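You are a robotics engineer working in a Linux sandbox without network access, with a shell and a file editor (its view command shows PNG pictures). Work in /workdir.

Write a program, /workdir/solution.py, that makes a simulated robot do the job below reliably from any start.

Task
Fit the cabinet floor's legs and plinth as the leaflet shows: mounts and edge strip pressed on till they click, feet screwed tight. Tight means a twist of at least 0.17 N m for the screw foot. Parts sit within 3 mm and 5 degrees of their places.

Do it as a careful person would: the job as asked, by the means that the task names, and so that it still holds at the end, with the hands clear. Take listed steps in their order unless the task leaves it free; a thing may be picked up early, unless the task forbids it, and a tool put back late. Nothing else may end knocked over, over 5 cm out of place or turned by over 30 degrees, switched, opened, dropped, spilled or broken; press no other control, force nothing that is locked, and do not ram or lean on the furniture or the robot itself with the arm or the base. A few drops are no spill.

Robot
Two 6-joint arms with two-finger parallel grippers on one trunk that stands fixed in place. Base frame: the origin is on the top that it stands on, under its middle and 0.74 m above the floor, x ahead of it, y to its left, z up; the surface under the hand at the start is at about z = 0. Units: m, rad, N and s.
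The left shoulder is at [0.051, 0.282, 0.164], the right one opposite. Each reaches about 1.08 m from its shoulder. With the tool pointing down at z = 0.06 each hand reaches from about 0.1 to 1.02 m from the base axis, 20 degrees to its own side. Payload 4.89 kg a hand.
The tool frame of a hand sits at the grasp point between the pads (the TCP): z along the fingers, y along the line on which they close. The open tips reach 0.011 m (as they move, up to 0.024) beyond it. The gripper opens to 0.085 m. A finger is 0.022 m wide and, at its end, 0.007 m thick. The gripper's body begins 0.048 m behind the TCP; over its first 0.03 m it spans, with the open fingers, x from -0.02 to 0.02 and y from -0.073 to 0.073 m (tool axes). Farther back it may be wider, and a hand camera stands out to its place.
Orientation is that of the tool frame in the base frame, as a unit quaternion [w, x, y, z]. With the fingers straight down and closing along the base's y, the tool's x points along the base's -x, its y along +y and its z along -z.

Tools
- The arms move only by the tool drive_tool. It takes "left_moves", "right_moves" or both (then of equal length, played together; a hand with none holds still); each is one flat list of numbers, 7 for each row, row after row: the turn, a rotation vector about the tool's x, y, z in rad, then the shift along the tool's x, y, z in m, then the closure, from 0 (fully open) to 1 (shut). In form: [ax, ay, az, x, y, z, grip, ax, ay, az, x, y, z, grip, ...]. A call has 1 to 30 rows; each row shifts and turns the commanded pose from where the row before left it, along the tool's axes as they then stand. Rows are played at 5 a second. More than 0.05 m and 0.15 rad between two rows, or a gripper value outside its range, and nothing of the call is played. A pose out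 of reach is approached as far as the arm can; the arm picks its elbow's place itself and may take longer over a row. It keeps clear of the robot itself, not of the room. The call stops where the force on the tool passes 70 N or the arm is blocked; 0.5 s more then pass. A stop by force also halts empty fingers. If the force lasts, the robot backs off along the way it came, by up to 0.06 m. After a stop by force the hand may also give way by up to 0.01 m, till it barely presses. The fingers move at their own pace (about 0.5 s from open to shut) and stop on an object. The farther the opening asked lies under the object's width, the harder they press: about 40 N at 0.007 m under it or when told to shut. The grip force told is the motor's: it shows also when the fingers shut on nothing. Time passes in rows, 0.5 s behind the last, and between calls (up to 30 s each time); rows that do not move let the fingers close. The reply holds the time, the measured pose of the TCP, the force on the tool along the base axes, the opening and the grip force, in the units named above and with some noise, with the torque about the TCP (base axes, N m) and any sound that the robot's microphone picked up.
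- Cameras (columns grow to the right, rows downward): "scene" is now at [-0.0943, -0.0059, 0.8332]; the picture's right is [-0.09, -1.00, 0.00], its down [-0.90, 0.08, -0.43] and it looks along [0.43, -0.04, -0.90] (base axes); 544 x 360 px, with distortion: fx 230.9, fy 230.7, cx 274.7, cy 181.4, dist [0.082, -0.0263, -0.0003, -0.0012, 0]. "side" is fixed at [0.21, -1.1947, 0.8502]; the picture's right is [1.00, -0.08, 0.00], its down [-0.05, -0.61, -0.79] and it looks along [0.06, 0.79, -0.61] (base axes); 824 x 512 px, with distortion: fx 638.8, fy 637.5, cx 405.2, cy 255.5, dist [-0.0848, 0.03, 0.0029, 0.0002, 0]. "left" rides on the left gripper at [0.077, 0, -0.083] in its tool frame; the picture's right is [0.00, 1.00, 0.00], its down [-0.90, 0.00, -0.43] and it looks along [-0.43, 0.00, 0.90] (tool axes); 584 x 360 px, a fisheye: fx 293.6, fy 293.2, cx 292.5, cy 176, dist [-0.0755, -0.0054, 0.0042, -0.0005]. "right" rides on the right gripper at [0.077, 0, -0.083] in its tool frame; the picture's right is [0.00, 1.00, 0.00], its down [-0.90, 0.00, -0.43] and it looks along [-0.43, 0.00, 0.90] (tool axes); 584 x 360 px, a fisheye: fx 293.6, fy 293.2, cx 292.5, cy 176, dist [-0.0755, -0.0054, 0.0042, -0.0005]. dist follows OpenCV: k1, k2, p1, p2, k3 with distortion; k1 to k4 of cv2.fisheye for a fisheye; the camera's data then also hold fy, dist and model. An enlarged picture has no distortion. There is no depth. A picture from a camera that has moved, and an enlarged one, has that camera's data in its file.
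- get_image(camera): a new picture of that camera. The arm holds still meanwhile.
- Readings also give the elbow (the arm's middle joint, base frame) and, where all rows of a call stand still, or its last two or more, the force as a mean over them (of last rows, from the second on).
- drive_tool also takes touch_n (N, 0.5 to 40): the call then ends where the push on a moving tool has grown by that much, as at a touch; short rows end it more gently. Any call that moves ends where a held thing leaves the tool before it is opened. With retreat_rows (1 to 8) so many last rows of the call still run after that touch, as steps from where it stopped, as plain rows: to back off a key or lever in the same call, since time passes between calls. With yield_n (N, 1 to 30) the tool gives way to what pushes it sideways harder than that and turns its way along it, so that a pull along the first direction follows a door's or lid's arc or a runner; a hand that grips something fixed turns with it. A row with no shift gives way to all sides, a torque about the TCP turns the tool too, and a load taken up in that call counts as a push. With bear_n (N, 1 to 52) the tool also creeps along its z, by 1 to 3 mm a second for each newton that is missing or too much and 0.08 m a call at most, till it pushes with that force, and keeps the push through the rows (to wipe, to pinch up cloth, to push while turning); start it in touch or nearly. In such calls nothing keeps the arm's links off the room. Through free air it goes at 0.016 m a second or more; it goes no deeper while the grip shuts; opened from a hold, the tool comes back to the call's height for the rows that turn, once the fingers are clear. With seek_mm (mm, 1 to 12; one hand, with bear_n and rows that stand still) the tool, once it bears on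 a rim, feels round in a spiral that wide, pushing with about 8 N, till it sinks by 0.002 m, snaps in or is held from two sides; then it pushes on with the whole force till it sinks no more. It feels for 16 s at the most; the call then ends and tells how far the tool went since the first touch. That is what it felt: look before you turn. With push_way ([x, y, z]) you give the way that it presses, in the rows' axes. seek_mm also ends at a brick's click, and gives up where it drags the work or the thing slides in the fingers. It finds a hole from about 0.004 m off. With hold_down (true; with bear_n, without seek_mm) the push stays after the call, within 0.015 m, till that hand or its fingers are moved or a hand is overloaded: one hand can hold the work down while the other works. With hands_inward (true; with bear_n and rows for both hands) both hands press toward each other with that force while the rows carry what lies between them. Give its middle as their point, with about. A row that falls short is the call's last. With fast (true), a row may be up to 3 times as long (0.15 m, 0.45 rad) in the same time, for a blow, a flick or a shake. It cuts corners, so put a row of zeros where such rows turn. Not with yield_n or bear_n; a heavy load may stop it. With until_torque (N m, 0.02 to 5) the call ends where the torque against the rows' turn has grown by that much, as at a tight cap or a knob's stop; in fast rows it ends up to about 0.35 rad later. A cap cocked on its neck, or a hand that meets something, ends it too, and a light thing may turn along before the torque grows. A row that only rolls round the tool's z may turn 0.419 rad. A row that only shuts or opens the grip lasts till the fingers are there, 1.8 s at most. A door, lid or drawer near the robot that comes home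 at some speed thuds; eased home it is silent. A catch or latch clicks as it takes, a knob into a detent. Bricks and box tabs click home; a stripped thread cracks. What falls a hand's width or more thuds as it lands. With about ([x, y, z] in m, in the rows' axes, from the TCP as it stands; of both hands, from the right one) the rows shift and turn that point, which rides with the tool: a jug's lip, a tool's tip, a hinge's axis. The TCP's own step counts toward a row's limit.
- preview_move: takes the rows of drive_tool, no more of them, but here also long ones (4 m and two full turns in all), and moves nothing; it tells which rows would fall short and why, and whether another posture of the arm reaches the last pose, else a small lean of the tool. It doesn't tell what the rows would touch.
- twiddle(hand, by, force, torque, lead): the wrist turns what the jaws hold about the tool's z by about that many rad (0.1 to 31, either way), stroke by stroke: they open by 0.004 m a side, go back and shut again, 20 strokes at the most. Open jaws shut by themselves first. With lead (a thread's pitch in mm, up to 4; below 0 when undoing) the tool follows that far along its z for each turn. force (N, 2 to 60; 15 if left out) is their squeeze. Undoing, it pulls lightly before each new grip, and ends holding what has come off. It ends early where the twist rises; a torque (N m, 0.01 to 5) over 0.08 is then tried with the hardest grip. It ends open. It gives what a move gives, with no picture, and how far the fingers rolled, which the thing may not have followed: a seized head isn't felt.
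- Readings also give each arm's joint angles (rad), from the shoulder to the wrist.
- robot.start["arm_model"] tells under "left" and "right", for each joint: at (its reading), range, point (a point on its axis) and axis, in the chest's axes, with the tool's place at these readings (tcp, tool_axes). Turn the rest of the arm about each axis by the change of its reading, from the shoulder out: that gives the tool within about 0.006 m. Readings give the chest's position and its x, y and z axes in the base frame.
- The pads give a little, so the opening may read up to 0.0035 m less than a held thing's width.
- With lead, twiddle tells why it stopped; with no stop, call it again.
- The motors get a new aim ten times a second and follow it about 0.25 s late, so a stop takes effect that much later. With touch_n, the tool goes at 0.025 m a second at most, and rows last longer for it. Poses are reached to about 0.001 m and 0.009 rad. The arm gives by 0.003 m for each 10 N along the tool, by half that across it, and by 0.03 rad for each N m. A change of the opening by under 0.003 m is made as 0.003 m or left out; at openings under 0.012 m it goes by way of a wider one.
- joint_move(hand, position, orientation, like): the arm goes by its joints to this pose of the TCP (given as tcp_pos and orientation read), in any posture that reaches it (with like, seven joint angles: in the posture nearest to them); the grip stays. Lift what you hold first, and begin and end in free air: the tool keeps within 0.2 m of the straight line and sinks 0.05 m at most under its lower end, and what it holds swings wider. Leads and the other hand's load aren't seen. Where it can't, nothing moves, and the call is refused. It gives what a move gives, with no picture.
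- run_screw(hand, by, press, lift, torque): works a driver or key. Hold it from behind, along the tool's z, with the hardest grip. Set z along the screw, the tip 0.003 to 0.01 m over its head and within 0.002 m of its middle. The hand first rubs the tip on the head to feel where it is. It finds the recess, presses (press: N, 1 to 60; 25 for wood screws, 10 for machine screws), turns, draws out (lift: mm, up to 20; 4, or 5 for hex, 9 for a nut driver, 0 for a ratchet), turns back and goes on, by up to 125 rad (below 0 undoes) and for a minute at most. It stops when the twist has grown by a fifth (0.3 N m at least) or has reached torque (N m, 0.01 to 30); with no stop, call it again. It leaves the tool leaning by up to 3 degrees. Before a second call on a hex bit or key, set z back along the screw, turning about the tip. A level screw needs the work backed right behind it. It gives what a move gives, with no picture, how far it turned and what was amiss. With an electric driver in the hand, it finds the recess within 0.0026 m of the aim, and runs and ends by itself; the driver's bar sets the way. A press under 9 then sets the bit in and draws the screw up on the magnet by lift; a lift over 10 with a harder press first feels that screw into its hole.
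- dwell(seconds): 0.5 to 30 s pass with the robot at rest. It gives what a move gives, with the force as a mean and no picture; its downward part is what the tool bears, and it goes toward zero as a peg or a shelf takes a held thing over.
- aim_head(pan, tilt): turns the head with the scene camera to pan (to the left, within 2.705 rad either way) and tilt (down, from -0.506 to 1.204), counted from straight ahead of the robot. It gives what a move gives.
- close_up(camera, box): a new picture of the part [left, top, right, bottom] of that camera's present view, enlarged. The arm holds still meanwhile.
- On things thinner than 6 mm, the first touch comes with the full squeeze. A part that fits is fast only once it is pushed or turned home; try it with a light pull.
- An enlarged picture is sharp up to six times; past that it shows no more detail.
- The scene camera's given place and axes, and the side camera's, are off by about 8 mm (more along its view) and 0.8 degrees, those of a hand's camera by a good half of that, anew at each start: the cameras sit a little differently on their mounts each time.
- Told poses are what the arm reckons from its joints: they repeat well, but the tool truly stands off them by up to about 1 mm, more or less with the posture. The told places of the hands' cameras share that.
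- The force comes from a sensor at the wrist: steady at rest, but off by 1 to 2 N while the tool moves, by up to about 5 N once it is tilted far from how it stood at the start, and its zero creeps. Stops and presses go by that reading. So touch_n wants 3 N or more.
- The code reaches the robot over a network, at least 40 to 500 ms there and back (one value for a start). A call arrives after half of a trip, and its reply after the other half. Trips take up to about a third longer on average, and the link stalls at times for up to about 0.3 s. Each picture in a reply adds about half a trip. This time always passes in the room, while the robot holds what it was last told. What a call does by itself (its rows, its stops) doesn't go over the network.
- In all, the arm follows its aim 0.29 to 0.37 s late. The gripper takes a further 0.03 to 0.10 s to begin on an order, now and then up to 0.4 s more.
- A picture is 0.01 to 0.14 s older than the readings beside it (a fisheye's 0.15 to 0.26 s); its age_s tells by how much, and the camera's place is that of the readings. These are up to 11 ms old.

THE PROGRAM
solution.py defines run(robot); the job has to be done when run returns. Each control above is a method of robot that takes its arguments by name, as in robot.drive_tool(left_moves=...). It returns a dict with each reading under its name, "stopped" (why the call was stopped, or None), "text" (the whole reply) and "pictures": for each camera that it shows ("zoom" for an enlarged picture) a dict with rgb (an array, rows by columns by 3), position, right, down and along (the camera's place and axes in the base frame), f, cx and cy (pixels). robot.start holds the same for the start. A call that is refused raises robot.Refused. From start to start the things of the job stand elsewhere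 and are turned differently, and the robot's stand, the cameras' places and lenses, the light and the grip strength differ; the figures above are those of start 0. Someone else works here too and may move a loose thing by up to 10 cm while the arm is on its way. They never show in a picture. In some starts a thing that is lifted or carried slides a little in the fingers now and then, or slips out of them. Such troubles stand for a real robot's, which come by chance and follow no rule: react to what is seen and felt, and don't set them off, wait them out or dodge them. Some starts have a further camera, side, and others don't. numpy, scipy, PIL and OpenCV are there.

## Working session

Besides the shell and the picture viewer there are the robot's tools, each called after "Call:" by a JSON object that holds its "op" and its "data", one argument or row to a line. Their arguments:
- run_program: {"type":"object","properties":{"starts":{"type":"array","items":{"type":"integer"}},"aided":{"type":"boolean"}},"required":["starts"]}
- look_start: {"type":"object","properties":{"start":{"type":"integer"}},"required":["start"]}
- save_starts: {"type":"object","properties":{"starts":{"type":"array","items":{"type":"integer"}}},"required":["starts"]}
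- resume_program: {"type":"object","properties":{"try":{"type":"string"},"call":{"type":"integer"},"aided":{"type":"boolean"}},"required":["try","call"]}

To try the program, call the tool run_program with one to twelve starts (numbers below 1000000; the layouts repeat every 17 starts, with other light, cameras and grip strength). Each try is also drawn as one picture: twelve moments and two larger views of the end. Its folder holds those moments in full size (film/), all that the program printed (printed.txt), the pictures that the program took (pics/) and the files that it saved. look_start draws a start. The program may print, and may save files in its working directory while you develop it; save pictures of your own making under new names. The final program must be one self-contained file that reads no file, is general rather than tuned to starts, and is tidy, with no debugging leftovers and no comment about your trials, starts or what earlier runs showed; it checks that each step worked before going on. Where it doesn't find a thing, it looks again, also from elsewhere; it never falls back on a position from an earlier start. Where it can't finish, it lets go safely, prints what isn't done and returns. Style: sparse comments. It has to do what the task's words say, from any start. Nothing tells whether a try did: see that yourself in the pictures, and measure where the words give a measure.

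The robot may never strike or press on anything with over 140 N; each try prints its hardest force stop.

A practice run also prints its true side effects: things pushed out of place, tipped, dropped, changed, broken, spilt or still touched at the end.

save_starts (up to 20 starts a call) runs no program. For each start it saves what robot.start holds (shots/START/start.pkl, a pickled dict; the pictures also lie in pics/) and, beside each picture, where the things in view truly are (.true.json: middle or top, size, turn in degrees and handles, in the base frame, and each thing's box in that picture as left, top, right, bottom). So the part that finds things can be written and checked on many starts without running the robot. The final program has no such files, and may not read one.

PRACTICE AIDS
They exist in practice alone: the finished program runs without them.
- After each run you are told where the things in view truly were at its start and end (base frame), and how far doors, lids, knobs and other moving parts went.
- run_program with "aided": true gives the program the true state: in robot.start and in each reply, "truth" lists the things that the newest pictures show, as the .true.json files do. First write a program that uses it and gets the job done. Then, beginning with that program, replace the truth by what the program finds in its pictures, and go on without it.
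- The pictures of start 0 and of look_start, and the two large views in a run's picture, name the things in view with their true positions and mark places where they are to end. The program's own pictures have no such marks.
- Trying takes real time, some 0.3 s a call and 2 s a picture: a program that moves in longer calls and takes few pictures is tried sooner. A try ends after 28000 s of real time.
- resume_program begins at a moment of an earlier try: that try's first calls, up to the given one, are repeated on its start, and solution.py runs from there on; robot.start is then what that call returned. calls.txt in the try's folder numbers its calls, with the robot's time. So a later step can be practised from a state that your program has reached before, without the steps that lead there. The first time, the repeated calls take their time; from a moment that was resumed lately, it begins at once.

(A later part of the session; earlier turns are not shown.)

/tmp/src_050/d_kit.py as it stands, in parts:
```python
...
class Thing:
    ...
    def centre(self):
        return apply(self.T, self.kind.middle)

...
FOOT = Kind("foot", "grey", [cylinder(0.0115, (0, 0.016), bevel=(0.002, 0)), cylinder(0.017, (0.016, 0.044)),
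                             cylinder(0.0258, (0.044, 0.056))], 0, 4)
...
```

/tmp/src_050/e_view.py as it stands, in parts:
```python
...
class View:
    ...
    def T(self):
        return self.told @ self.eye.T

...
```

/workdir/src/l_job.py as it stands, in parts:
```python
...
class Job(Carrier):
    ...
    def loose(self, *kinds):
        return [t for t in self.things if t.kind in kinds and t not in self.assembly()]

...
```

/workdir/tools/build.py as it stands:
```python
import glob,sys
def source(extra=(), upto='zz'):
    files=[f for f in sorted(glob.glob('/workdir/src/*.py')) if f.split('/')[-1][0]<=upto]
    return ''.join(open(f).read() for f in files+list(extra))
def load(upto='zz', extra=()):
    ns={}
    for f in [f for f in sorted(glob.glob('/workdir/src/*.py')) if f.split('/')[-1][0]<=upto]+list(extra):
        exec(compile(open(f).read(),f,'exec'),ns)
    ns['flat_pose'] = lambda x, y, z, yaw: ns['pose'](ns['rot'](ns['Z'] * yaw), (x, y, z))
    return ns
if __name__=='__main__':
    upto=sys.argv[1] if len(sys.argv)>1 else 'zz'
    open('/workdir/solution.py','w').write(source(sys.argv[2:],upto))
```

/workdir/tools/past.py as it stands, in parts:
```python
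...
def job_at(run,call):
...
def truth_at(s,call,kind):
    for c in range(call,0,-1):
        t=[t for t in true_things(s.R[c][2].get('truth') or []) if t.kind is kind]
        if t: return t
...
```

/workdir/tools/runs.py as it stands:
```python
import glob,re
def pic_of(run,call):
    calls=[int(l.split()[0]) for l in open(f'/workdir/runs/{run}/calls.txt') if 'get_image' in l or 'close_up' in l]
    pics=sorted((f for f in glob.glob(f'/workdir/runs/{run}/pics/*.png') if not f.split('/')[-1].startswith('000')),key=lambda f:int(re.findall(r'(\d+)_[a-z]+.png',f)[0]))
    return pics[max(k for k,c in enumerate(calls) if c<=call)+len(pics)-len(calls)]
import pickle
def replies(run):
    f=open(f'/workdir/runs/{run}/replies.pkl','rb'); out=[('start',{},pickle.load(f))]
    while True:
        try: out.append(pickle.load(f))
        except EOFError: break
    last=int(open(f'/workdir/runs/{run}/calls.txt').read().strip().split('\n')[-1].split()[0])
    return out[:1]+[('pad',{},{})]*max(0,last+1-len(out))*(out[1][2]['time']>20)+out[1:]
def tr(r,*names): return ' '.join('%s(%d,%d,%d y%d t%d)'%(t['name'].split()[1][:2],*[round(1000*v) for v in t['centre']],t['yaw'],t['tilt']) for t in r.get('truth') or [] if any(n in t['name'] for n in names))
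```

Call:
{"op": "run_program", "data": {
  "starts": [87,89,95,99,100,101,102,103,104,105,106,107],
  "aided": true
}}

```text
start 87: the program ran to its end; ended at 1217 s after 545 calls; force stops 0; side effects: none; picture: runs/051_start87/film.png
truly, at the start (base frame, m): cabinet floor panel middle [0.199, 0.16, 0.012], turned -84.0 degrees; plinth clip middle [0.546, 0.557, 0.015], turned 31.0 degrees; plinth clip middle [0.51, -0.226, 0.015], turned 22.0 degrees; plinth board middle [0.34, 0.36, 0.047], turned 0.0 degrees; leg mount middle [0.387, 0.245, 0.023], turned -96.0 degrees; screw foot middle [0.403, 0.472, 0.028], turned 117.0 degrees; leg mount middle [0.145, -0.176, 0.02], turned -82.0 degrees; screw foot middle [0.229, -0.292, 0.028], turned -164.0 degrees; leg mount middle [0.174, 0.549, 0.02], turned 49.0 degrees; screw foot middle [0.472, 0.297, 0.028], turned 107.0 degrees; leg mount middle [0.438, 0.102, 0.023], turned -3.0 degrees; screw foot middle [0.34, -0.335, 0.028], turned -26.0 degrees; plinth edge strip middle [0.351, -0.07, 0.008], turned -2.0 degrees; leaflet middle [0.629, 0.091, 0.133], turned -93.0 degrees
truly, at the end (base frame, m): cabinet floor panel middle [0.276, 0.167, 0.012], turned -84.0 degrees; plinth clip middle [0.221, 0.055, 0.041], turned -84.0 degrees; plinth clip middle [0.199, 0.264, 0.041], turned -84.0 degrees; plinth board middle [0.185, 0.157, 0.069], turned -84.0 degrees; leg mount middle [0.317, 0.277, 0.041], turned -84.0 degrees; screw foot middle [0.317, 0.277, 0.083], turned 91.0 degrees; leg mount middle [0.236, 0.057, 0.041], turned -85.0 degrees; screw foot middle [0.214, 0.266, 0.083], turned -134.0 degrees; leg mount middle [0.214, 0.266, 0.041], turned -83.0 degrees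; screw foot middle [0.339, 0.068, 0.083], turned 155.0 degrees; leg mount middle [0.339, 0.068, 0.041], turned -84.0 degrees; screw foot middle [0.236, 0.057, 0.083], turned 48.0 degrees; plinth edge strip middle [0.185, 0.157, 0.103], turned -84.0 degrees
All parts are fitted.

start 89: the program ran to its end; ended at 1089 s after 498 calls; force stops 0; side effects: none; picture: runs/051_start89/film.png
truly, at the start (base frame, m): cabinet floor panel middle [0.283, -0.095, 0.012], turned 176.0 degrees; plinth clip middle [0.353, 0.32, 0.015], turned 179.0 degrees; plinth clip middle [0.538, -0.479, 0.015], turned -8.0 degrees; plinth board middle [0.34, 0.06, 0.047], turned 0.0 degrees; leg mount middle [0.489, 0.206, 0.02], turned -104.0 degrees; screw foot middle [0.106, 0.146, 0.028], turned -12.0 degrees; leg mount middle [0.405, -0.342, 0.027], turned -82.0 degrees; screw foot middle [0.135, -0.27, 0.028], turned -79.0 degrees; leg mount middle [0.181, 0.134, 0.02], turned 89.0 degrees; screw foot middle [0.19, 0.318, 0.028], turned 68.0 degrees; leg mount middle [0.18, -0.546, 0.02], turned -177.0 degrees; screw foot middle [0.447, -0.624, 0.028], turned -65.0 degrees; plinth edge strip middle [0.32, -0.358, 0.008], turned -9.0 degrees; leaflet middle [0.625, -0.174, 0.133], turned -85.0 degrees; taped screw carton middle [0.71, -0.7, 0.03], turned -98.0 degrees
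truly, at the end (base frame, m): cabinet floor panel middle [0.283, -0.096, 0.012], turned 176.0 degrees; plinth clip middle [0.393, -0.036, 0.041], turned 175.0 degrees; plinth clip middle [0.183, -0.021, 0.041], turned 175.0 degrees; plinth board middle [0.291, -0.004, 0.069], turned -4.0 degrees; leg mount middle [0.392, -0.051, 0.041], turned 175.0 degrees; screw foot middle [0.392, -0.051, 0.083], turned -52.0 degrees; leg mount middle [0.182, -0.036, 0.041], turned -5.0 degrees; screw foot middle [0.182, -0.036, 0.083], turned -61.0 degrees; leg mount middle [0.384, -0.155, 0.041], turned 175.0 degrees; screw foot middle [0.174, -0.14, 0.083], turned -26.0 degrees; leg mount middle [0.174, -0.14, 0.041], turned -5.0 degrees; screw foot middle [0.384, -0.155, 0.083], turned 13.0 degrees; plinth edge strip middle [0.291, -0.004, 0.103], turned -4.0 degrees
All parts are fitted.

start 95: the program ran to its end; ended at 2425 s after 1092 calls; force stops 0; side effects: none; picture: runs/051_start95/film.png
truly, at the start (base frame, m): cabinet floor panel middle [0.349, -0.161, 0.012], turned 100.0 degrees; plinth clip middle [0.489, 0.134, 0.015], turned 62.0 degrees; plinth clip middle [0.414, -0.456, 0.015], turned 173.0 degrees; plinth board middle [0.34, 0.06, 0.047], turned 0.0 degrees; leg mount middle [0.182, -0.133, 0.02], turned 99.0 degrees; screw foot middle [0.104, 0.086, 0.028], turned -134.0 degrees; leg mount middle [0.527, -0.458, 0.02], turned 119.0 degrees; screw foot middle [0.424, -0.598, 0.028], turned -77.0 degrees; leg mount middle [0.272, 0.295, 0.02], turned 61.0 degrees; screw foot middle [0.625, 0.13, 0.028], turned 17.0 degrees; leg mount middle [0.184, -0.248, 0.02], turned 25.0 degrees; screw foot middle [0.152, -0.567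, 0.028], turned -78.0 degrees; plinth edge strip middle [0.357, -0.374, 0.008], turned -6.0 degrees; leaflet middle [0.655, -0.186, 0.133], turned -91.0 degrees; taped screw carton middle [0.71, -0.7, 0.03], turned -98.0 degrees
truly, at the end (base frame, m): cabinet floor panel middle [0.348, -0.162, 0.012], turned 100.0 degrees; plinth clip middle [0.394, -0.046, 0.042], turned 100.0 degrees; plinth clip middle [0.432, -0.253, 0.042], turned 100.0 degrees; plinth board middle [0.443, -0.158, 0.067], turned -80.0 degrees; leg mount middle [0.38, -0.049, 0.041], turned 100.0 degrees; screw foot middle [0.418, -0.255, 0.083], turned -121.0 degrees; leg mount middle [0.418, -0.255, 0.041], turned 100.0 degrees; screw foot middle [0.38, -0.049, 0.083], turned 14.0 degrees; leg mount middle [0.316, -0.275, 0.041], turned -81.0 degrees; screw foot middle [0.278, -0.068, 0.083], turned 33.0 degrees; leg mount middle [0.278, -0.068, 0.041], turned 100.0 degrees; screw foot middle [0.316, -0.275, 0.083], turned 72.0 degrees; plinth edge strip middle [0.445, -0.144, 0.107], turned -79.0 degrees
Setback: the right arm was held up (stopped in row 4 (right hand): the held thing left the tool; the commanded pose is now the measured one)
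Not done: a mount or the strip has not clicked home; the plinth does not stand true

start 99: the program ran to its end; ended at 1300 s after 547 calls; force stops 0; side effects: none; picture: runs/051_start99/film.png
truly, at the start (base frame, m): cabinet floor panel middle [0.247, -0.074, 0.012], turned -28.0 degrees; plinth clip middle [0.511, 0.215, 0.015], turned -133.0 degrees; plinth clip middle [0.245, -0.576, 0.015], turned -118.0 degrees; plinth board middle [0.34, 0.11, 0.047], turned 0.0 degrees; leg mount middle [0.186, 0.153, 0.02], turned 26.0 degrees; screw foot middle [0.117, 0.302, 0.028], turned -81.0 degrees; leg mount middle [0.527, -0.374, 0.02], turned 97.0 degrees; screw foot middle [0.477, -0.462, 0.028], turned 83.0 degrees; leg mount middle [0.345, 0.19, 0.044], turned -90.0 degrees; screw foot middle [0.293, 0.366, 0.028], turned 169.0 degrees; leg mount middle [0.27, -0.284, 0.028], turned -19.0 degrees; screw foot middle [0.419, -0.403, 0.02], turned 83.0 degrees; plinth edge strip middle [0.256, -0.316, 0.008], turned 7.0 degrees; taped screw carton middle [0.71, -0.65, 0.03], turned -98.0 degrees; leaflet middle [0.642, -0.11, 0.133], turned -85.0 degrees
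truly, at the end (base frame, m): cabinet floor panel middle [0.257, -0.031, 0.012], turned -7.0 degrees; plinth clip middle [0.145, -0.084, 0.041], turned -7.0 degrees; plinth clip middle [0.353, -0.111, 0.041], turned -7.0 degrees; plinth board middle [0.246, -0.122, 0.069], turned -7.0 degrees; leg mount middle [0.147, -0.069, 0.041], turned -8.0 degrees; screw foot middle [0.147, -0.069, 0.083], turned -46.0 degrees; leg mount middle [0.355, -0.096, 0.041], turned -8.0 degrees; screw foot middle [0.368, 0.008, 0.083], turned 167.0 degrees; leg mount middle [0.368, 0.008, 0.041], turned -8.0 degrees; screw foot middle [0.16, 0.034, 0.083], turned 118.0 degrees; leg mount middle [0.16, 0.034, 0.041], turned 172.0 degrees; screw foot middle [0.355, -0.096, 0.083], turned -42.0 degrees; plinth edge strip middle [0.246, -0.122, 0.103], turned -7.0 degrees
Setback: the left arm was held up (stopped in row 7 (left hand): the held thing left the tool; the commanded pose is now the measured one)
All parts are fitted.

start 100: the program ran to its end; ended at 1064 s after 510 calls; force stops 0; side effects: none; picture: runs/051_start100/film.png
truly, at the start (base frame, m): cabinet floor panel middle [0.332, 0.142, 0.012], turned 0.0 degrees; plinth clip middle [0.304, 0.627, 0.015], turned 137.0 degrees; plinth clip middle [0.485, -0.154, 0.015], turned 96.0 degrees; plinth board middle [0.34, 0.36, 0.047], turned 0.0 degrees; leg mount middle [0.255, 0.44, 0.044], turned -90.0 degrees; screw foot middle [0.187, 0.542, 0.028], turned 108.0 degrees; leg mount middle [0.3, -0.067, 0.02], turned 60.0 degrees; screw foot middle [0.345, -0.324, 0.028], turned -7.0 degrees; leg mount middle [0.146, 0.313, 0.02], turned -143.0 degrees; screw foot middle [0.468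, 0.492, 0.028], turned 6.0 degrees; leg mount middle [0.194, -0.211, 0.02], turned 11.0 degrees; screw foot middle [0.401, -0.053, 0.028], turned -8.0 degrees; plinth edge strip middle [0.157, -0.148, 0.008], turned 81.0 degrees; taped screw carton middle [0.71, -0.4, 0.03], turned -98.0 degrees
truly, at the end (base frame, m): cabinet floor panel middle [0.331, 0.141, 0.012], turned 0.0 degrees; plinth clip middle [0.227, 0.073, 0.041], turned 0.0 degrees; plinth clip middle [0.437, 0.074, 0.041], turned 0.0 degrees; plinth board middle [0.331, 0.049, 0.069], turned -180.0 degrees; leg mount middle [0.437, 0.09, 0.041], turned 179.0 degrees; screw foot middle [0.226, 0.193, 0.083], turned 137.0 degrees; leg mount middle [0.436, 0.193, 0.041], turned 179.0 degrees; screw foot middle [0.226, 0.089, 0.083], turned 22.0 degrees; leg mount middle [0.226, 0.089, 0.041], turned -180.0 degrees; screw foot middle [0.436, 0.193, 0.083], turned -33.0 degrees; leg mount middle [0.226, 0.193, 0.041], turned -180.0 degrees; screw foot middle [0.437, 0.09, 0.083], turned 11.0 degrees; plinth edge strip middle [0.331, 0.049, 0.103], turned 0.0 degrees
All parts are fitted.

start 101: the program ran to its end; ended at 1340 s after 552 calls; force stops 0; side effects: none; picture: runs/051_start101/film.png
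truly, at the start (base frame, m): cabinet floor panel middle [0.287, 0.015, 0.012], turned -2.0 degrees; plinth clip middle [0.493, 0.343, 0.015], turned -178.0 degrees; plinth clip middle [0.632, -0.239, 0.015], turned 61.0 degrees; plinth board middle [0.34, 0.26, 0.047], turned 0.0 degrees; leg mount middle [0.186, 0.388, 0.02], turned 122.0 degrees; screw foot middle [0.202, 0.504, 0.028], turned 99.0 degrees; leg mount middle [0.507, -0.243, 0.02], turned -50.0 degrees; screw foot middle [0.255, -0.384, 0.028], turned 47.0 degrees; leg mount middle [0.261, 0.177, 0.023], turned -82.0 degrees; screw foot middle [0.345, 0.425, 0.036], turned -90.0 degrees; leg mount middle [0.15, -0.184, 0.028], turned -155.0 degrees; screw foot middle [0.146, -0.266, 0.028], turned 165.0 degrees; plinth edge strip middle [0.276, -0.155, 0.008], turned -2.0 degrees; taped screw carton middle [0.71, -0.5, 0.03], turned -98.0 degrees; leaflet middle [0.617, 0.066, 0.133], turned -91.0 degrees
truly, at the end (base frame, m): cabinet floor panel middle [0.287, 0.014, 0.012], turned -1.0 degrees; plinth clip middle [0.18, -0.051, 0.041], turned -2.0 degrees; plinth clip middle [0.39, -0.056, 0.041], turned -2.0 degrees; plinth board middle [0.284, -0.078, 0.069], turned -1.0 degrees; leg mount middle [0.183, 0.068, 0.041], turned 178.0 degrees; screw foot middle [0.183, 0.068, 0.083], turned 103.0 degrees; leg mount middle [0.393, 0.063, 0.041], turned -2.0 degrees; screw foot middle [0.181, -0.036, 0.083], turned 70.0 degrees; leg mount middle [0.181, -0.036, 0.041], turned 178.0 degrees; screw foot middle [0.393, 0.063, 0.083], turned -149.0 degrees; leg mount middle [0.391, -0.041, 0.041], turned 178.0 degrees; screw foot middle [0.391, -0.041, 0.083], turned -154.0 degrees; plinth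 edge strip middle [0.284, -0.078, 0.103], turned -1.0 degrees
Setback: a clip was not gripped well
All parts are fitted.

start 102: the program ran to its end; ended at 1043 s after 511 calls; force stops 0; side effects: none; picture: runs/051_start102/film.png
truly, at the start (base frame, m): cabinet floor panel middle [0.275, -0.049, 0.012], turned -8.0 degrees; plinth clip middle [0.429, 0.306, 0.015], turned -164.0 degrees; plinth clip middle [0.437, -0.383, 0.015], turned -164.0 degrees; plinth board middle [0.34, 0.16, 0.047], turned 0.0 degrees; leg mount middle [0.503, 0.247, 0.02], turned -124.0 degrees; screw foot middle [0.469, 0.4, 0.028], turned 24.0 degrees; leg mount middle [0.172, -0.38, 0.02], turned -93.0 degrees; screw foot middle [0.369, -0.521, 0.028], turned 119.0 degrees; leg mount middle [0.226, 0.416, 0.02], turned -164.0 degrees; screw foot middle [0.329, 0.388, 0.028], turned 80.0 degrees; leg mount middle [0.399, -0.238, 0.032], turned 7.0 degrees; screw foot middle [0.223, -0.479, 0.028], turned 49.0 degrees; plinth edge strip middle [0.272, -0.261, 0.008], turned -170.0 degrees; leaflet middle [0.638, -0.112, 0.133], turned -95.0 degrees; taped screw carton middle [0.71, -0.6, 0.03], turned -98.0 degrees
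truly, at the end (base frame, m): cabinet floor panel middle [0.275, -0.049, 0.012], turned -8.0 degrees; plinth clip middle [0.369, -0.131, 0.041], turned -9.0 degrees; plinth clip middle [0.162, -0.101, 0.041], turned -8.0 degrees; plinth board middle [0.262, -0.14, 0.069], turned -8.0 degrees; leg mount middle [0.387, -0.013, 0.041], turned 171.0 degrees; screw foot middle [0.179, 0.017, 0.083], turned -34.0 degrees; leg mount middle [0.164, -0.086, 0.041], turned 171.0 degrees; screw foot middle [0.387, -0.013, 0.083], turned -149.0 degrees; leg mount middle [0.179, 0.017, 0.041], turned 171.0 degrees; screw foot middle [0.372, -0.116, 0.083], turned 49.0 degrees; leg mount middle [0.372, -0.116, 0.041], turned 171.0 degrees; screw foot middle [0.164, -0.086, 0.083], turned 73.0 degrees; plinth edge strip middle [0.262, -0.141, 0.103], turned -8.0 degrees
All parts are fitted.

start 103: the program ran to its end; ended at 1222 s after 540 calls; force stops 0; side effects: none; picture: runs/051_start103/film.png
truly, at the start (base frame, m): cabinet floor panel middle [0.228, -0.171, 0.012], turned -13.0 degrees; plinth clip middle [0.479, 0.163, 0.015], turned 53.0 degrees; plinth clip middle [0.513, -0.504, 0.015], turned -83.0 degrees; plinth board middle [0.34, 0.06, 0.047], turned 0.0 degrees; leg mount middle [0.344, 0.301, 0.02], turned 1.0 degrees; screw foot middle [0.108, 0.225, 0.028], turned 17.0 degrees; leg mount middle [0.298, -0.362, 0.02], turned 89.0 degrees; screw foot middle [0.192, -0.579, 0.028], turned 51.0 degrees; leg mount middle [0.444, 0.28, 0.02], turned -171.0 degrees; screw foot middle [0.196, 0.158, 0.028], turned 142.0 degrees; leg mount middle [0.195, -0.359, 0.02], turned -73.0 degrees; screw foot middle [0.343, -0.594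, 0.028], turned 52.0 degrees; plinth edge strip middle [0.488, -0.268, 0.008], turned -92.0 degrees; leaflet middle [0.633, -0.103, 0.133], turned -89.0 degrees; taped screw carton middle [0.71, -0.7, 0.03], turned -98.0 degrees
truly, at the end (base frame, m): cabinet floor panel middle [0.23, -0.171, 0.012], turned -14.0 degrees; plinth clip middle [0.315, -0.258, 0.041], turned -15.0 degrees; plinth clip middle [0.113, -0.21, 0.041], turned -12.0 degrees; plinth board middle [0.34, 0.06, 0.047], turned 0.0 degrees; leg mount middle [0.14, -0.095, 0.041], turned -14.0 degrees; screw foot middle [0.32, -0.246, 0.083], turned -47.0 degrees; leg mount middle [0.32, -0.246, 0.041], turned 165.0 degrees; screw foot middle [0.26, 0.38, 0.02], turned -94.0 degrees; leg mount middle [0.344, -0.145, 0.041], turned -14.0 degrees; screw foot middle [0.344, -0.145, 0.083], turned 111.0 degrees; leg mount middle [0.115, -0.196, 0.041], turned 167.0 degrees; screw foot middle [0.14, -0.095, 0.083], turned 180.0 degrees; plinth edge strip middle [0.488, -0.268, 0.008], turned -92.0 degrees
Setback: a foot is not where it was
Not done: a foot is not fitted; a board is not fitted; a strip is not fitted

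start 104: the program ran to its end; ended at 1054 s after 516 calls; force stops 0; side effects: none; picture: runs/051_start104/film.png
truly, at the start (base frame, m): cabinet floor panel middle [0.199, 0.16, 0.012], turned -84.0 degrees; plinth clip middle [0.546, 0.557, 0.015], turned 31.0 degrees; plinth clip middle [0.51, -0.227, 0.015], turned 22.0 degrees; plinth board middle [0.34, 0.36, 0.047], turned 0.0 degrees; leg mount middle [0.387, 0.245, 0.023], turned -96.0 degrees; screw foot middle [0.403, 0.472, 0.028], turned 117.0 degrees; leg mount middle [0.145, -0.176, 0.02], turned -82.0 degrees; screw foot middle [0.229, -0.292, 0.028], turned -164.0 degrees; leg mount middle [0.174, 0.549, 0.02], turned 49.0 degrees; screw foot middle [0.472, 0.297, 0.028], turned 107.0 degrees; leg mount middle [0.438, 0.102, 0.023], turned -3.0 degrees; screw foot middle [0.34, -0.335, 0.028], turned -26.0 degrees; plinth edge strip middle [0.351, -0.07, 0.008], turned -2.0 degrees; leaflet middle [0.629, 0.091, 0.133], turned -93.0 degrees
truly, at the end (base frame, m): cabinet floor panel middle [0.276, 0.166, 0.012], turned -84.0 degrees; plinth clip middle [0.22, 0.055, 0.041], turned -85.0 degrees; plinth clip middle [0.198, 0.264, 0.041], turned -85.0 degrees; plinth board middle [0.185, 0.157, 0.069], turned -84.0 degrees; leg mount middle [0.317, 0.276, 0.041], turned -85.0 degrees; screw foot middle [0.317, 0.276, 0.083], turned 95.0 degrees; leg mount middle [0.235, 0.057, 0.041], turned -85.0 degrees; screw foot middle [0.213, 0.266, 0.083], turned -104.0 degrees; leg mount middle [0.213, 0.266, 0.041], turned 95.0 degrees; screw foot middle [0.338, 0.067, 0.083], turned 149.0 degrees; leg mount middle [0.338, 0.067, 0.041], turned -85.0 degrees; screw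 foot middle [0.235, 0.057, 0.083], turned 47.0 degrees; plinth edge strip middle [0.184, 0.157, 0.103], turned -84.0 degrees
All parts are fitted.

start 105: the program ran to its end; ended at 1049 s after 507 calls; force stops 0; side effects: none; picture: runs/051_start105/film.png
truly, at the start (base frame, m): cabinet floor panel middle [0.33, -0.15, 0.012], turned -90.0 degrees; plinth clip middle [0.301, 0.325, 0.015], turned -139.0 degrees; plinth clip middle [0.465, -0.544, 0.015], turned 109.0 degrees; plinth board middle [0.34, 0.06, 0.047], turned 0.0 degrees; leg mount middle [0.51, 0.216, 0.02], turned 164.0 degrees; screw foot middle [0.158, 0.271, 0.028], turned 123.0 degrees; leg mount middle [0.204, -0.391, 0.02], turned 107.0 degrees; screw foot middle [0.192, -0.505, 0.028], turned 116.0 degrees; leg mount middle [0.172, 0.176, 0.02], turned 108.0 degrees; screw foot middle [0.421, 0.327, 0.028], turned 90.0 degrees; leg mount middle [0.504, -0.414, 0.02], turned 149.0 degrees; screw foot middle [0.31, -0.657, 0.028], turned 92.0 degrees; plinth edge strip middle [0.34, -0.359, 0.008], turned 0.0 degrees; leaflet middle [0.63, -0.078, 0.133], turned -93.0 degrees; taped screw carton middle [0.71, -0.7, 0.03], turned -98.0 degrees
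truly, at the end (base frame, m): cabinet floor panel middle [0.329, -0.15, 0.012], turned -90.0 degrees; plinth clip middle [0.262, -0.255, 0.041], turned -90.0 degrees; plinth clip middle [0.262, -0.045, 0.041], turned -90.0 degrees; plinth board middle [0.238, -0.149, 0.069], turned -90.0 degrees; leg mount middle [0.381, -0.045, 0.041], turned 89.0 degrees; screw foot middle [0.277, -0.045, 0.083], turned 103.0 degrees; leg mount middle [0.381, -0.255, 0.041], turned 89.0 degrees; screw foot middle [0.278, -0.255, 0.083], turned -113.0 degrees; leg mount middle [0.277, -0.045, 0.041], turned 89.0 degrees; screw foot middle [0.381, -0.255, 0.083], turned 44.0 degrees; leg mount middle [0.278, -0.255, 0.041], turned -91.0 degrees; screw foot middle [0.381, -0.045, 0.083], turned -173.0 degrees; plinth edge strip middle [0.238, -0.149, 0.103], turned 90.0 degrees
All parts are fitted.

start 106: the program ran to its end; ended at 1004 s after 514 calls; force stops 0; side effects: none; picture: runs/051_start106/film.png
truly, at the start (base frame, m): cabinet floor panel middle [0.283, -0.095, 0.012], turned 176.0 degrees; plinth clip middle [0.353, 0.32, 0.015], turned 179.0 degrees; plinth clip middle [0.538, -0.479, 0.015], turned -8.0 degrees; plinth board middle [0.34, 0.06, 0.047], turned 0.0 degrees; leg mount middle [0.489, 0.206, 0.02], turned -104.0 degrees; screw foot middle [0.106, 0.146, 0.028], turned -12.0 degrees; leg mount middle [0.405, -0.342, 0.027], turned -82.0 degrees; screw foot middle [0.135, -0.27, 0.028], turned -79.0 degrees; leg mount middle [0.181, 0.134, 0.02], turned 89.0 degrees; screw foot middle [0.19, 0.318, 0.028], turned 68.0 degrees; leg mount middle [0.18, -0.546, 0.02], turned -177.0 degrees; screw foot middle [0.447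, -0.624, 0.028], turned -65.0 degrees; plinth edge strip middle [0.32, -0.358, 0.008], turned -9.0 degrees; leaflet middle [0.625, -0.174, 0.133], turned -85.0 degrees; taped screw carton middle [0.71, -0.7, 0.03], turned -98.0 degrees
truly, at the end (base frame, m): cabinet floor panel middle [0.282, -0.096, 0.012], turned 175.0 degrees; plinth clip middle [0.393, -0.038, 0.041], turned 176.0 degrees; plinth clip middle [0.184, -0.021, 0.041], turned 175.0 degrees; plinth board middle [0.291, -0.005, 0.069], turned -5.0 degrees; leg mount middle [0.391, -0.053, 0.041], turned 176.0 degrees; screw foot middle [0.391, -0.053, 0.083], turned -47.0 degrees; leg mount middle [0.383, -0.157, 0.041], turned 174.0 degrees; screw foot middle [0.182, -0.036, 0.083], turned -49.0 degrees; leg mount middle [0.182, -0.036, 0.041], turned -6.0 degrees; screw foot middle [0.174, -0.14, 0.083], turned -7.0 degrees; leg mount middle [0.174, -0.14, 0.041], turned -6.0 degrees; screw foot middle [0.383, -0.157, 0.083], turned 13.0 degrees; plinth edge strip middle [0.291, -0.005, 0.103], turned -5.0 degrees
All parts are fitted.

start 107: the program ran to its end; ended at 981 s after 502 calls; force stops 0; side effects: none; picture: runs/051_start107/film.png
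truly, at the start (base frame, m): cabinet floor panel middle [0.33, 0.05, 0.012], turned -90.0 degrees; plinth clip middle [0.514, 0.324, 0.015], turned -71.0 degrees; plinth clip middle [0.119, -0.241, 0.015], turned -26.0 degrees; plinth board middle [0.34, 0.26, 0.047], turned 0.0 degrees; leg mount middle [0.173, 0.315, 0.02], turned -17.0 degrees; screw foot middle [0.179, 0.501, 0.028], turned -106.0 degrees; leg mount middle [0.47, -0.216, 0.02], turned 149.0 degrees; screw foot middle [0.255, -0.325, 0.036], turned -90.0 degrees; leg mount middle [0.43, 0.443, 0.02], turned 128.0 degrees; screw foot middle [0.137, 0.131, 0.028], turned 163.0 degrees; leg mount middle [0.071, -0.111, 0.02], turned -34.0 degrees; screw foot middle [0.432, -0.387, 0.028], turned 64.0 degrees; plinth edge strip middle [0.261, -0.147, 0.008], turned -5.0 degrees; leaflet middle [0.628, 0.011, 0.133], turned -92.0 degrees; taped screw carton middle [0.71, -0.5, 0.03], turned -98.0 degrees
truly, at the end (base frame, m): cabinet floor panel middle [0.328, 0.05, 0.012], turned -90.0 degrees; plinth clip middle [0.26, 0.155, 0.041], turned -90.0 degrees; plinth clip middle [0.261, -0.055, 0.041], turned -90.0 degrees; plinth board middle [0.237, 0.05, 0.069], turned 90.0 degrees; leg mount middle [0.276, 0.155, 0.041], turned -91.0 degrees; screw foot middle [0.276, 0.155, 0.083], turned -173.0 degrees; leg mount middle [0.38, 0.156, 0.041], turned -91.0 degrees; screw foot middle [0.38, 0.156, 0.083], turned -18.0 degrees; leg mount middle [0.381, -0.054, 0.041], turned 89.0 degrees; screw foot middle [0.381, -0.054, 0.083], turned 170.0 degrees; leg mount middle [0.277, -0.055, 0.041], turned 89.0 degrees; screw foot middle [0.277, -0.055, 0.083], turned 78.0 degrees; plinth edge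 strip middle [0.236, 0.05, 0.103], turned -90.0 degrees
All parts are fitted.
```

```bash
cd /workdir; grep -nE "next_move|SETBACK|review|search|fill|HEARD" runs/051_start103/log.txt | cut -c1-200 | tail -32
```

```text
110:  501 #205 fill ======== mount True loose 0 [4.9s]
111:  501 #205 next_move left clip (478.8,163.5,13.6) cost 1.7 w44 lean 0,0 FINAL to (318.7,-246.0,27.2) 
126:  539 #225 fill ======== clip True loose 0 
127:  539 #225 next_move right clip (513.5,-503.3,12.7) cost 2.1 w44 lean 15,15 FINAL to (114.5,-197.7,26.3) 
142:  584 #246 fill ======== clip True loose 0 
143:  584 #246 next_move right foot (195.8,158.2,27.5) cost 1.0 w51 lean 0,0 FINAL to (343.0,-143.4,56.8) 
160:  652 #275      r {'bear_n': 8, 'until_torque': 0.16} 24 p (343.8,-144.0,121.0) F [-1.8, 2.2, 7.5] T [-0.07, 0.01, 0.07] gap 0.0516 q5 2.957 HEARD pop 
162:  654 #276      r {} 1 p (343.8,-143.9,121.0) F [-0.6, 0.2, 0.2] T [-0.03, -0.08, 0.04] gap 0.0641 q5 2.96 HEARD snap 
175:  707 #298 fill ======== foot True loose 0 [2.8s]
176:  707 #298 next_move right foot (343.9,-593.7,27.6) cost 1.0 w51 lean 0,0 FINAL to (138.9,-96.1,55.9) 
193:  756 #324      r {} 1 p (139.0,-95.2,125.6) F [-0.8, -0.3, 3.1] T [-0.04, -0.02, 0.04] gap 0.0516 q5 -2.875 HEARD pop 
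208:  818 #348 fill ======== foot True loose 1 [2.1s]
213:  839 #357      r {'bear_n': 25, 'yield_n': 1} 6 p (138.6,-94.3,71.1) F [-1.6, -0.5, 23.5] T [-0.06, -0.11, 0.06] gap 0.0583 q5 0.063 HEARD snap 
217:  848 #363 next_move right foot (107.8,225.0,27.1) cost 1.0 w51 lean 0,0 FINAL to (319.0,-245.4,56.6) 
234:  905 #390      r {} 1 p (319.0,-245.8,124.7) F [-0.3, 0.6, 0.0] T [-0.08, -0.06, 0.05] gap 0.0516 q5 -2.868 HEARD pop 
237:  912 #392      r {} 1 p (319.2,-245.8,120.8) F [-0.6, 0.4, 0.1] T [-0.05, -0.11, 0.05] gap 0.0641 q5 2.965 HEARD snap 
251:  966 #415 fill ======== foot True loose 0 [2.4s]
252:  966 #415 next_move right foot (193.0,-580.6,28.3) cost 22.9 w34 lean 46,62 detour to (283.1,366.7,11.1) 
254:  984 #420 review foot False err (91.0,34.4,0.3) yaw 0.0 tilt 179.9/180 z [-0.  0. -1.] 
255:  984 #420 inspect SETBACK a foot is not where it was
256:  984 #420 take SETBACK a foot is not where it was
258:  986 #422 search foot True 
259:  986 #422 next_move right foot (101.7,-615.7,27.8) cost 22.8 w34 lean 46,62 detour to (283.1,366.7,11.2) 
266: 1021 #436 next_move right foot (260.3,379.7,19.7) cost 20.2 w34 lean 15,15 detour to (286.6,380.0,11.2) 
273: 1048 #449 next_move right foot (260.3,378.5,19.4) cost 20.2 w34 lean 15,15 detour to (286.6,380.0,11.2) 
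280: 1071 #462 next_move right foot (259.9,376.4,19.8) cost 20.2 w34 lean 15,15 detour to (286.6,380.0,11.2) 
287: 1096 #475 next_move right foot (260.2,380.2,19.5) cost 20.2 w34 lean 15,15 detour to (286.6,380.0,11.2) 
294: 1120 #488 next_move right foot (259.9,380.4,19.6) cost 20.2 w34 lean 15,15 detour to (286.6,380.0,11.2) 
301: 1143 #500 next_move right foot (260.4,380.4,19.6) cost 20.2 w34 lean 15,15 detour to (286.6,380.0,11.2) 
308: 1168 #513 next_move right foot (259.6,380.5,19.6) cost 20.2 w34 lean 15,15 detour to (286.6,380.0,11.2) 
315: 1192 #526 next_move right foot (260.3,380.2,19.6) cost 20.2 w34 lean 15,15 detour to (286.6,380.0,11.2) 
322: 1215 #538 fill ======== foot False loose 0 [19.7s]
```

```bash
cd /workdir && L=$(grep -n "======== board" runs/051_start95/log.txt | cut -d: -f1); tail -n +$L runs/051_start95/log.txt | cut -c1-210 | head -90
```

```text
 1102 #466 fill ======== board True loose 0 [2.2s]
 1104 #468 look (437.0,-145.3,67.9) True 
 1109 #470 look (437.0,-145.3,67.9) True 
 1109 #470 follow_panel True err (0.2,-0.5,-0.3) yaw 0.5 tilt 0.2/0 at (348.2,-161.6,20.7) 100.5 
 1109 #470 track_plinth 0.89 err (0.0,-0.5,0.5) yaw 0.5 tilt 5.9/6 off (0.3,0.8,-0.3) lean 5.9 
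 1109 #470 next_move right strip (357.0,-374.5,7.2) cost 2.3 w18 lean 0,6 FINAL to (442.8,-144.1,94.4) 
 1113 #472 inspect err (0.3,-0.1,-0.5) yaw 0.2 tilt 0.1/0 
 1119 #474      r {'touch_n': 6} 13 p (357.5,-374.5,28.2) F [0.0, 0.5, -0.6] T [-0.05, -0.01, 0.01] gap 0.0256 q5 -0.216  
 1123 #476 take True gap 18.8 
 1127 #478 follow_panel True err (0.1,-0.6,-0.2) yaw 0.4 tilt 0.4/0 at (348.2,-161.6,20.8) 100.4 
 1130 #479      r {'touch_n': 6} 8 p (445.3,-143.5,159.7) F [-0.3, -0.1, -1.1] T [-0.01, -0.05, -0.01] gap 0.0188 q5 1.71  
 1134 #480 watch from (225.1,-207.0,-83.5) in tool 
 1134 #482 follow_panel True err (0.2,-0.4,-0.0) yaw 0.3 tilt 0.2/0 at (348.2,-161.4,21.0) 100.3 
 1134 #482 check_hold 0.80 err (0.2,-0.1,0.1) yaw -0.3 tilt 6.5/6 hold (-0.8,0.3,28.2) 
 1138 #485 follow_panel True err (0.2,-0.1,-0.1) yaw 0.3 tilt 0.1/0 at (348.2,-161.1,20.9) 100.3 
 1138 #485 check_hold 0.94 err (1.3,-4.0,-0.3) yaw 0.1 tilt 5.9/6 hold (3.3,0.3,28.6) 
 1141 #488 follow_panel True err (0.2,-0.3,0.0) yaw 0.3 tilt 0.1/0 at (348.2,-161.3,21.0) 100.3 
 1141 #488 check_hold 0.91 err (1.6,-4.9,-0.4) yaw -0.3 tilt 5.6/6 hold (4.7,0.3,28.8) 
 1144 #491 follow_panel True err (0.2,-0.2,-0.1) yaw 0.3 tilt 0.2/0 at (348.2,-161.2,20.9) 100.3 
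 1144 #491 check_hold 0.90 err (1.3,-5.7,-0.8) yaw 0.2 tilt 5.9/6 hold (5.7,0.4,28.7) 
 1149 #493      r {'touch_n': 5} 4 p (444.4,-137.7,132.5) F [1.1, 0.5, 0.7] T [-0.1, 0.07, -0.05] gap 0.0184 q5 1.737  
 1149 #493 lower (9.3) 
 1152 #494      r {'bear_n': 10, 'yield_n': 2} 5 p (445.2,-137.7,127.5) F [1.3, -1.2, 7.9] T [-0.05, 0.09, -0.25] gap 0.0184 q5 1.738  
 1154 #495      r {'bear_n': 10, 'yield_n': 2} 5 p (445.1,-137.6,127.4) F [1.2, 1.0, 7.6] T [-0.06, 0.08, -0.23] gap 0.0184 q5 1.737  
 1171 #496      r {'bear_n': 12, 'seek_mm': 4} 5 p (443.7,-134.9,126.3) F [1.3, 3.7, 7.4] T [-0.07, 0.07, -0.39] gap 0.0188 q5 1.728  
 1173 #497      r {'bear_n': 10, 'yield_n': 2} 5 p (443.7,-135.3,126.2) F [1.6, 0.6, 9.5] T [-0.01, -0.01, -0.39] gap 0.0188 q5 1.728  
 1175 #498      r {'bear_n': 32, 'yield_n': 2} 8 p (441.3,-136.0,119.1) F [6.4, 2.2, 26.6] T [-0.07, -0.13, -0.27] gap 0.0188 q5 1.731  
 1178 #499      r {'bear_n': 2, 'yield_n': 2} 8 p (439.9,-135.7,120.0) F [0.9, 1.0, 2.9] T [-0.08, -0.05, -0.22] gap 0.0188 q5 1.73  
 1178 #499 cap True h (-0.0) 
 1184 #503 follow_panel True err (-0.5,-0.8,-0.6) yaw 0.5 tilt 0.4/0 at (347.5,-161.7,20.4) 100.5 
 1184 #503 fill ======== strip True loose 1 [3.6s]
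 1186 #505 look (443.0,-143.3,101.1) True 
 1190 #507 look (443.0,-143.3,101.1) True 
 1190 #507 follow_panel True err (-0.0,-0.4,-0.6) yaw 0.4 tilt 0.4/0 at (348.0,-161.4,20.4) 100.4 
 1190 #507 track_plinth 0.81 err (-1.6,7.7,-0.0) yaw 0.6 tilt 6.3/7 off (-5.1,0.5,0.1) lean 5.9 
 1199 #510      r {'touch_n': 4} 12 p (449.3,-148.0,138.5) F [0.3, 0.5, 0.4] T [-0.09, 0.02, -0.01] gap 0.0 q5 1.7  stopped in row 11 (right hand): the force on the tool changed by as much as was asked; the com
 1202 #511      r {'bear_n': 12, 'yield_n': 2} 8 p (448.2,-148.0,138.1) F [2.2, -0.5, 11.7] T [-0.12, -0.01, 0.0] gap 0.0 q5 1.707  
 1205 #512      r {'bear_n': 32, 'yield_n': 2} 8 p (445.8,-147.7,137.5) F [6.7, -0.1, 30.8] T [-0.06, 0.01, 0.01] gap 0.0 q5 1.721  
 1207 #513      r {'bear_n': 42, 'yield_n': 2} 8 p (443.1,-147.5,137.7) F [10.5, -0.6, 40.6] T [-0.03, -0.08, -0.01] gap 0.0 q5 1.73  
 1210 #514      r {'bear_n': 2, 'yield_n': 2} 8 p (439.8,-148.5,139.7) F [1.4, 0.7, 1.4] T [0.02, 0.06, -0.04] gap 0.0 q5 1.721  
 1212 #515 press_strip loose 1 
 1219 #518 follow_panel True err (0.1,-0.5,-0.2) yaw 0.3 tilt 0.2/0 at (348.1,-161.5,20.8) 100.3 
 1226 #520      r {'touch_n': 4} 13 p (380.5,-48.0,71.8) F [0.6, -0.3, -0.5] T [0.04, 0.08, 0.01] gap 0.0664 q5 0.454  
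 1232 #523      r {'bear_n': 8, 'yield_n': 1} 6 p (380.6,-48.5,73.4) F [0.8, -1.0, 7.6] T [0.09, -0.06, 0.03] gap 0.0572 q5 0.449  
 1234 #524      r {'bear_n': 18, 'yield_n': 1} 6 p (380.5,-48.5,73.4) F [-0.6, 1.0, 17.7] T [-0.01, -0.02, -0.18] gap 0.0572 q5 0.445  
 1236 #525      r {'bear_n': 25, 'yield_n': 1} 6 p (380.5,-48.5,73.3) F [1.9, 1.1, 24.2] T [0.02, 0.06, -0.01] gap 0.0572 q5 0.445  
 1238 #526      r {'bear_n': 32, 'yield_n': 1} 6 p (380.5,-48.5,73.3) F [0.0, -0.4, 31.9] T [0.03, 0.11, 0.0] gap 0.0572 q5 0.445  
 1241 #527      r {'bear_n': 2, 'yield_n': 1} 6 p (380.3,-48.5,73.4) F [1.9, 0.0, 5.4] T [-0.03, 0.14, 0.01] gap 0.0572 q5 0.443  
 1249 #532 follow_panel True err (-0.1,-0.6,-0.4) yaw 0.4 tilt 0.2/0 at (347.9,-161.6,20.6) 100.4 
 1249 #532 relatch (380.0,-48.8,82.5) loose 1 
 1252 #534 follow_panel True err (-0.1,-0.4,0.1) yaw 0.5 tilt 0.3/0 at (347.9,-161.4,21.1) 100.5 
 1258 #536      r {'touch_n': 4} 13 p (418.6,-255.6,72.8) F [-0.4, 0.5, -0.5] T [-0.07, -0.05, -0.01] gap 0.0664 q5 -0.063  
 1264 #539      r {'bear_n': 8, 'yield_n': 1} 6 p (418.3,-255.2,73.3) F [2.6, 0.5, 8.1] T [0.09, 0.03, 0.02] gap 0.0576 q5 -0.07  
 1266 #540      r {'bear_n': 18, 'yield_n': 1} 6 p (418.3,-255.2,73.3) F [-1.2, 0.7, 19.1] T [-0.08, -0.05, 0.0] gap 0.0576 q5 -0.072  
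 1269 #541      r {'bear_n': 25, 'yield_n': 1} 6 p (418.3,-255.1,73.3) F [-0.9, -1.5, 26.6] T [0.11, -0.08, 0.01] gap 0.0572 q5 -0.072  
 1271 #542      r {'bear_n': 32, 'yield_n': 1} 6 p (418.6,-255.3,73.0) F [-1.5, -0.6, 32.2] T [-0.06, 0.08, 0.0] gap 0.0572 q5 -0.073  
 1273 #543      r {'bear_n': 2, 'yield_n': 1} 6 p (418.2,-255.3,73.2) F [-0.7, -1.5, 3.0] T [0.05, -0.08, 0.01] gap 0.0572 q5 -0.077  
 1281 #548 follow_panel True err (-0.1,-0.3,0.2) yaw 0.4 tilt 0.3/0 at (347.9,-161.3,21.2) 100.4 
 1281 #548 relatch (417.9,-255.5,82.8) loose 1 
 1284 #550 follow_panel True err (0.6,-0.4,0.1) yaw 0.3 tilt 0.3/0 at (348.6,-161.4,21.1) 100.3 
 1290 #552      r {'touch_n': 4} 13 p (278.5,-67.1,71.8) F [0.2, 0.5, -0.2] T [-0.07, 0.03, -0.01] gap 0.0664 q5 0.056  
 1296 #555      r {'bear_n': 8, 'yield_n': 1} 6 p (278.1,-67.9,73.4) F [1.6, 2.3, 8.1] T [-0.1, -0.11, -0.06] gap 0.0572 q5 0.061  
 1299 #556      r {'bear_n': 18, 'yield_n': 1} 6 p (278.1,-67.9,73.5) F [-0.7, 0.3, 18.7] T [-0.14, -0.03, -0.06] gap 0.0572 q5 0.061  
 1301 #557      r {'bear_n': 25, 'yield_n': 1} 6 p (278.2,-67.9,73.5) F [-0.9, 1.8, 23.6] T [-0.04, -0.1, -0.02] gap 0.0572 q5 0.061  
 1303 #558      r {'bear_n': 32, 'yield_n': 1} 6 p (278.1,-67.8,73.4) F [0.5, -0.9, 31.5] T [-0.11, -0.02, -0.02] gap 0.0572 q5 0.063  
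 1305 #559      r {'bear_n': 2, 'yield_n': 1} 6 p (277.9,-68.1,73.5) F [-1.6, 1.0, 3.2] T [-0.03, -0.15, -0.03] gap 0.0572 q5 0.061  
 1313 #564 follow_panel True err (0.3,0.6,-0.2) yaw 0.5 tilt 0.4/0 at (348.3,-161.4,20.8) 100.5 
 1313 #564 relatch (277.7,-67.5,82.3) loose 1 
 1316 #566 follow_panel True err (0.1,0.9,0.3) yaw 0.6 tilt 0.4/0 at (348.0,-161.1,21.3) 100.6 
 1323 #568      r {'touch_n': 4} 13 p (316.6,-274.6,73.0) F [-0.7, 0.7, -0.5] T [-0.11, -0.1, -0.01] gap 0.066 q5 0.037  
 1329 #571      r {'bear_n': 8, 'yield_n': 1} 6 p (316.4,-274.4,73.7) F [1.3, 1.5, 8.1] T [-0.06, 0.0, 0.01] gap 0.0568 q5 0.033  
 1331 #572      r {'bear_n': 18, 'yield_n': 1} 6 p (316.4,-274.4,73.8) F [-1.8, 1.2, 17.0] T [-0.11, -0.07, -0.01] gap 0.0568 q5 0.031  
 1333 #573      r {'bear_n': 25, 'yield_n': 1} 6 p (316.4,-274.3,73.7) F [-1.1, -0.6, 25.3] T [-0.09, 0.02, -0.01] gap 0.0568 q5 0.031  
 1336 #574      r {'bear_n': 32, 'yield_n': 1} 6 p (316.3,-274.4,73.7) F [-0.1, 1.4, 32.8] T [-0.04, -0.16, -0.01] gap 0.0568 q5 0.031  
 1338 #575      r {'bear_n': 2, 'yield_n': 1} 6 p (315.9,-274.3,73.8) F [-1.0, -0.7, 3.5] T [-0.08, 0.0, -0.01] gap 0.0568 q5 0.031  
 1346 #580 follow_panel True err (0.3,0.7,0.5) yaw 0.5 tilt 0.5/0 at (348.2,-161.3,21.5) 100.5 
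 1346 #580 relatch (316.0,-274.5,82.5) loose 1 
 1349 #582 look (444.3,-149.1,103.6) True 
 1353 #584 look (444.3,-149.1,103.6) True 
 1353 #584 follow_panel True err (-0.1,0.1,-0.2) yaw 0.4 tilt 0.2/0 at (348.0,-161.9,20.8) 100.4 
 1353 #584 track_plinth 0.62 err (-1.0,2.3,1.2) yaw 0.2 tilt 6.8/7 off (-10.0,1.0,0.7) lean 6.7 
 1363 #587      r {'touch_n': 4} 12 p (450.6,-154.1,138.6) F [0.0, 0.7, 1.4] T [-0.1, 0.0, 0.0] gap 0.0 q5 1.691  stopped in row 11 (right hand): the force on the tool changed by as much as was asked; the comma
 1366 #588      r {'bear_n': 12, 'yield_n': 2} 8 p (449.5,-153.7,137.9) F [2.3, -0.7, 12.3] T [-0.16, 0.0, 0.01] gap 0.0 q5 1.696  
 1368 #589      r {'bear_n': 32, 'yield_n': 2} 8 p (447.1,-153.0,137.9) F [6.2, -0.3, 32.4] T [-0.13, -0.14, 0.0] gap 0.0 q5 1.717  
 1371 #590      r {'bear_n': 42, 'yield_n': 2} 8 p (443.9,-153.0,138.0) F [10.1, 0.1, 41.3] T [-0.03, -0.1, 0.0] gap 0.0 q5 1.728  
 1374 #591      r {'bear_n': 2, 'yield_n': 2} 8 p (441.2,-153.5,139.9) F [1.6, 0.7, 1.7] T [-0.01, 0.07, -0.03] gap 0.0 q5 1.73  
 1376 #592 press_strip loose 1 
 1378 #594 look (446.0,-153.9,102.5) True 
 1381 #596 look (446.0,-153.9,102.5) True 
 1381 #596 follow_panel True err (-0.4,0.4,-0.5) yaw 0.4 tilt 0.3/0 at (347.7,-161.6,20.5) 100.4 
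```

```bash
cd /workdir && export OMP_NUM_THREADS=1; sed -n 252,280p runs/051_start103/log.txt | cut -c1-200; cat > /tmp/t2.py <<'E'
import sys; sys.path.insert(0,'/workdir/tools')
from past import *
s=job_at('051_start103',436)
f=s.loose(FOOT)[0]; print(f.centre())
t=min(truth_at(s,440,FOOT),key=lambda t:np.linalg.norm(t.centre()-(0.26,0.38,0.02))); print(t.centre(),t.T.round(2))
for t in s.things: print(t.kind.name,t.centre().round(3))
E
python /tmp/t2.py
```

```text
  966 #415 next_move right foot (193.0,-580.6,28.3) cost 22.9 w34 lean 46,62 detour to (283.1,366.7,11.1) 
  984 #420 look (193.0,-580.6,28.3) True 
  984 #420 review foot False err (91.0,34.4,0.3) yaw 0.0 tilt 179.9/180 z [-0.  0. -1.] 
  984 #420 inspect SETBACK a foot is not where it was
  984 #420 take SETBACK a foot is not where it was
  986 #422 look (160.0,-600.0,20.0) True 
  986 #422 search foot True 
  986 #422 next_move right foot (101.7,-615.7,27.8) cost 22.8 w34 lean 46,62 detour to (283.1,366.7,11.2) 
  994 #424 inspect err (0.0,-0.1,0.6) yaw 0.0 tilt 179.7/180 
  999 #426      r {'touch_n': 6} 13 p (111.1,-620.7,41.7) F [0.5, -0.2, 0.3] T [0.04, 0.02, 0.06] gap 0.0475 q5 2.531  
 1003 #428 take True gap 33.6 
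 1012 #431 check_hold 0.89 err (0.4,0.3,-0.9) yaw 0.0 tilt 72.5/72 hold (9.8,5.3,15.1) 
 1017 #433      r {'touch_n': 4} 12 p (273.6,371.9,25.6) F [0.7, -0.4, 0.9] T [0.11, 0.09, 0.04] gap 0.0336 q5 1.197  stopped in row 12 (right hand): the force on the tool changed by as much as was as
 1021 #436 inspect err (0.3,-0.3,-0.3) yaw 0.0 tilt 72.0/72 
 1021 #436 next_move right foot (260.3,379.7,19.7) cost 20.2 w34 lean 15,15 detour to (286.6,380.0,11.2) 
 1026 #438 inspect err (0.2,0.1,-0.6) yaw 0.0 tilt 72.2/72 
 1032 #440      r {'touch_n': 6} 13 p (263.3,377.8,33.6) F [-0.2, 0.3, 0.5] T [-0.03, -0.05, 0.06] gap 0.0485 q5 1.602  
 1036 #442 take True gap 33.6 
 1038 #444 check_hold 0.84 err (0.9,0.8,-0.4) yaw 0.0 tilt 69.3/72 hold (13.2,7.1,30.4) 
 1044 #446      r {'touch_n': 4} 12 p (263.2,380.4,34.8) F [0.3, 0.1, 0.6] T [0.01, 0.0, 0.04] gap 0.0336 q5 1.086  stopped in row 12 (right hand): the force on the tool changed by as much as was aske
 1048 #449 inspect err (0.3,0.5,-0.6) yaw 0.0 tilt 72.0/72 
 1048 #449 next_move right foot (260.3,378.5,19.4) cost 20.2 w34 lean 15,15 detour to (286.6,380.0,11.2) 
 1051 #451 inspect err (0.4,0.5,-0.9) yaw 0.0 tilt 72.2/72 
 1057 #453      r {'touch_n': 6} 13 p (264.2,378.9,32.9) F [0.3, 0.5, 0.2] T [-0.05, 0.03, 0.06] gap 0.048 q5 1.031  
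 1060 #455 take True gap 33.6 
 1062 #457 check_hold 0.85 err (1.6,0.3,-0.4) yaw 0.0 tilt 68.9/72 hold (12.6,7.2,29.9) 
 1068 #459      r {'touch_n': 4} 12 p (262.7,380.3,34.5) F [0.1, 0.2, 0.9] T [-0.01, 0.03, 0.04] gap 0.0336 q5 1.089  stopped in row 12 (right hand): the force on the tool changed by as much as was as
 1071 #462 inspect err (-0.1,0.4,-0.2) yaw 0.0 tilt 72.3/73 
 1071 #462 next_move right foot (259.9,376.4,19.8) cost 20.2 w34 lean 15,15 detour to (286.6,380.0,11.2) 
[ 0.193  -0.5806  0.0283]
[0.26 0.38 0.02] [[-0.47  0.27 -0.84  0.28]
 [-0.88 -0.15  0.45  0.37]
 [ 0.    0.95  0.31  0.01]
 [ 0.    0.    0.    1.  ]]
panel [ 0.229 -0.171  0.013]
board [0.34  0.061 0.047]
leaflet [ 0.636 -0.102  0.133]
block [0.3   0.182 0.012]
block [ 0.3   -0.484  0.012]
mount [ 0.115 -0.197  0.042]
mount [ 0.319 -0.246  0.04 ]
clip [ 0.316 -0.259  0.04 ]
clip [ 0.112 -0.21   0.042]
foot [ 0.139 -0.096  0.084]
foot [ 0.193 -0.581  0.028]
carton [ 0.668 -0.838  0.03 ]
mount [ 0.139 -0.096  0.042]
mount [ 0.343 -0.145  0.041]
foot [ 0.343 -0.145  0.083]
foot [ 0.319 -0.246  0.083]
strip [ 0.488 -0.268  0.008]
```

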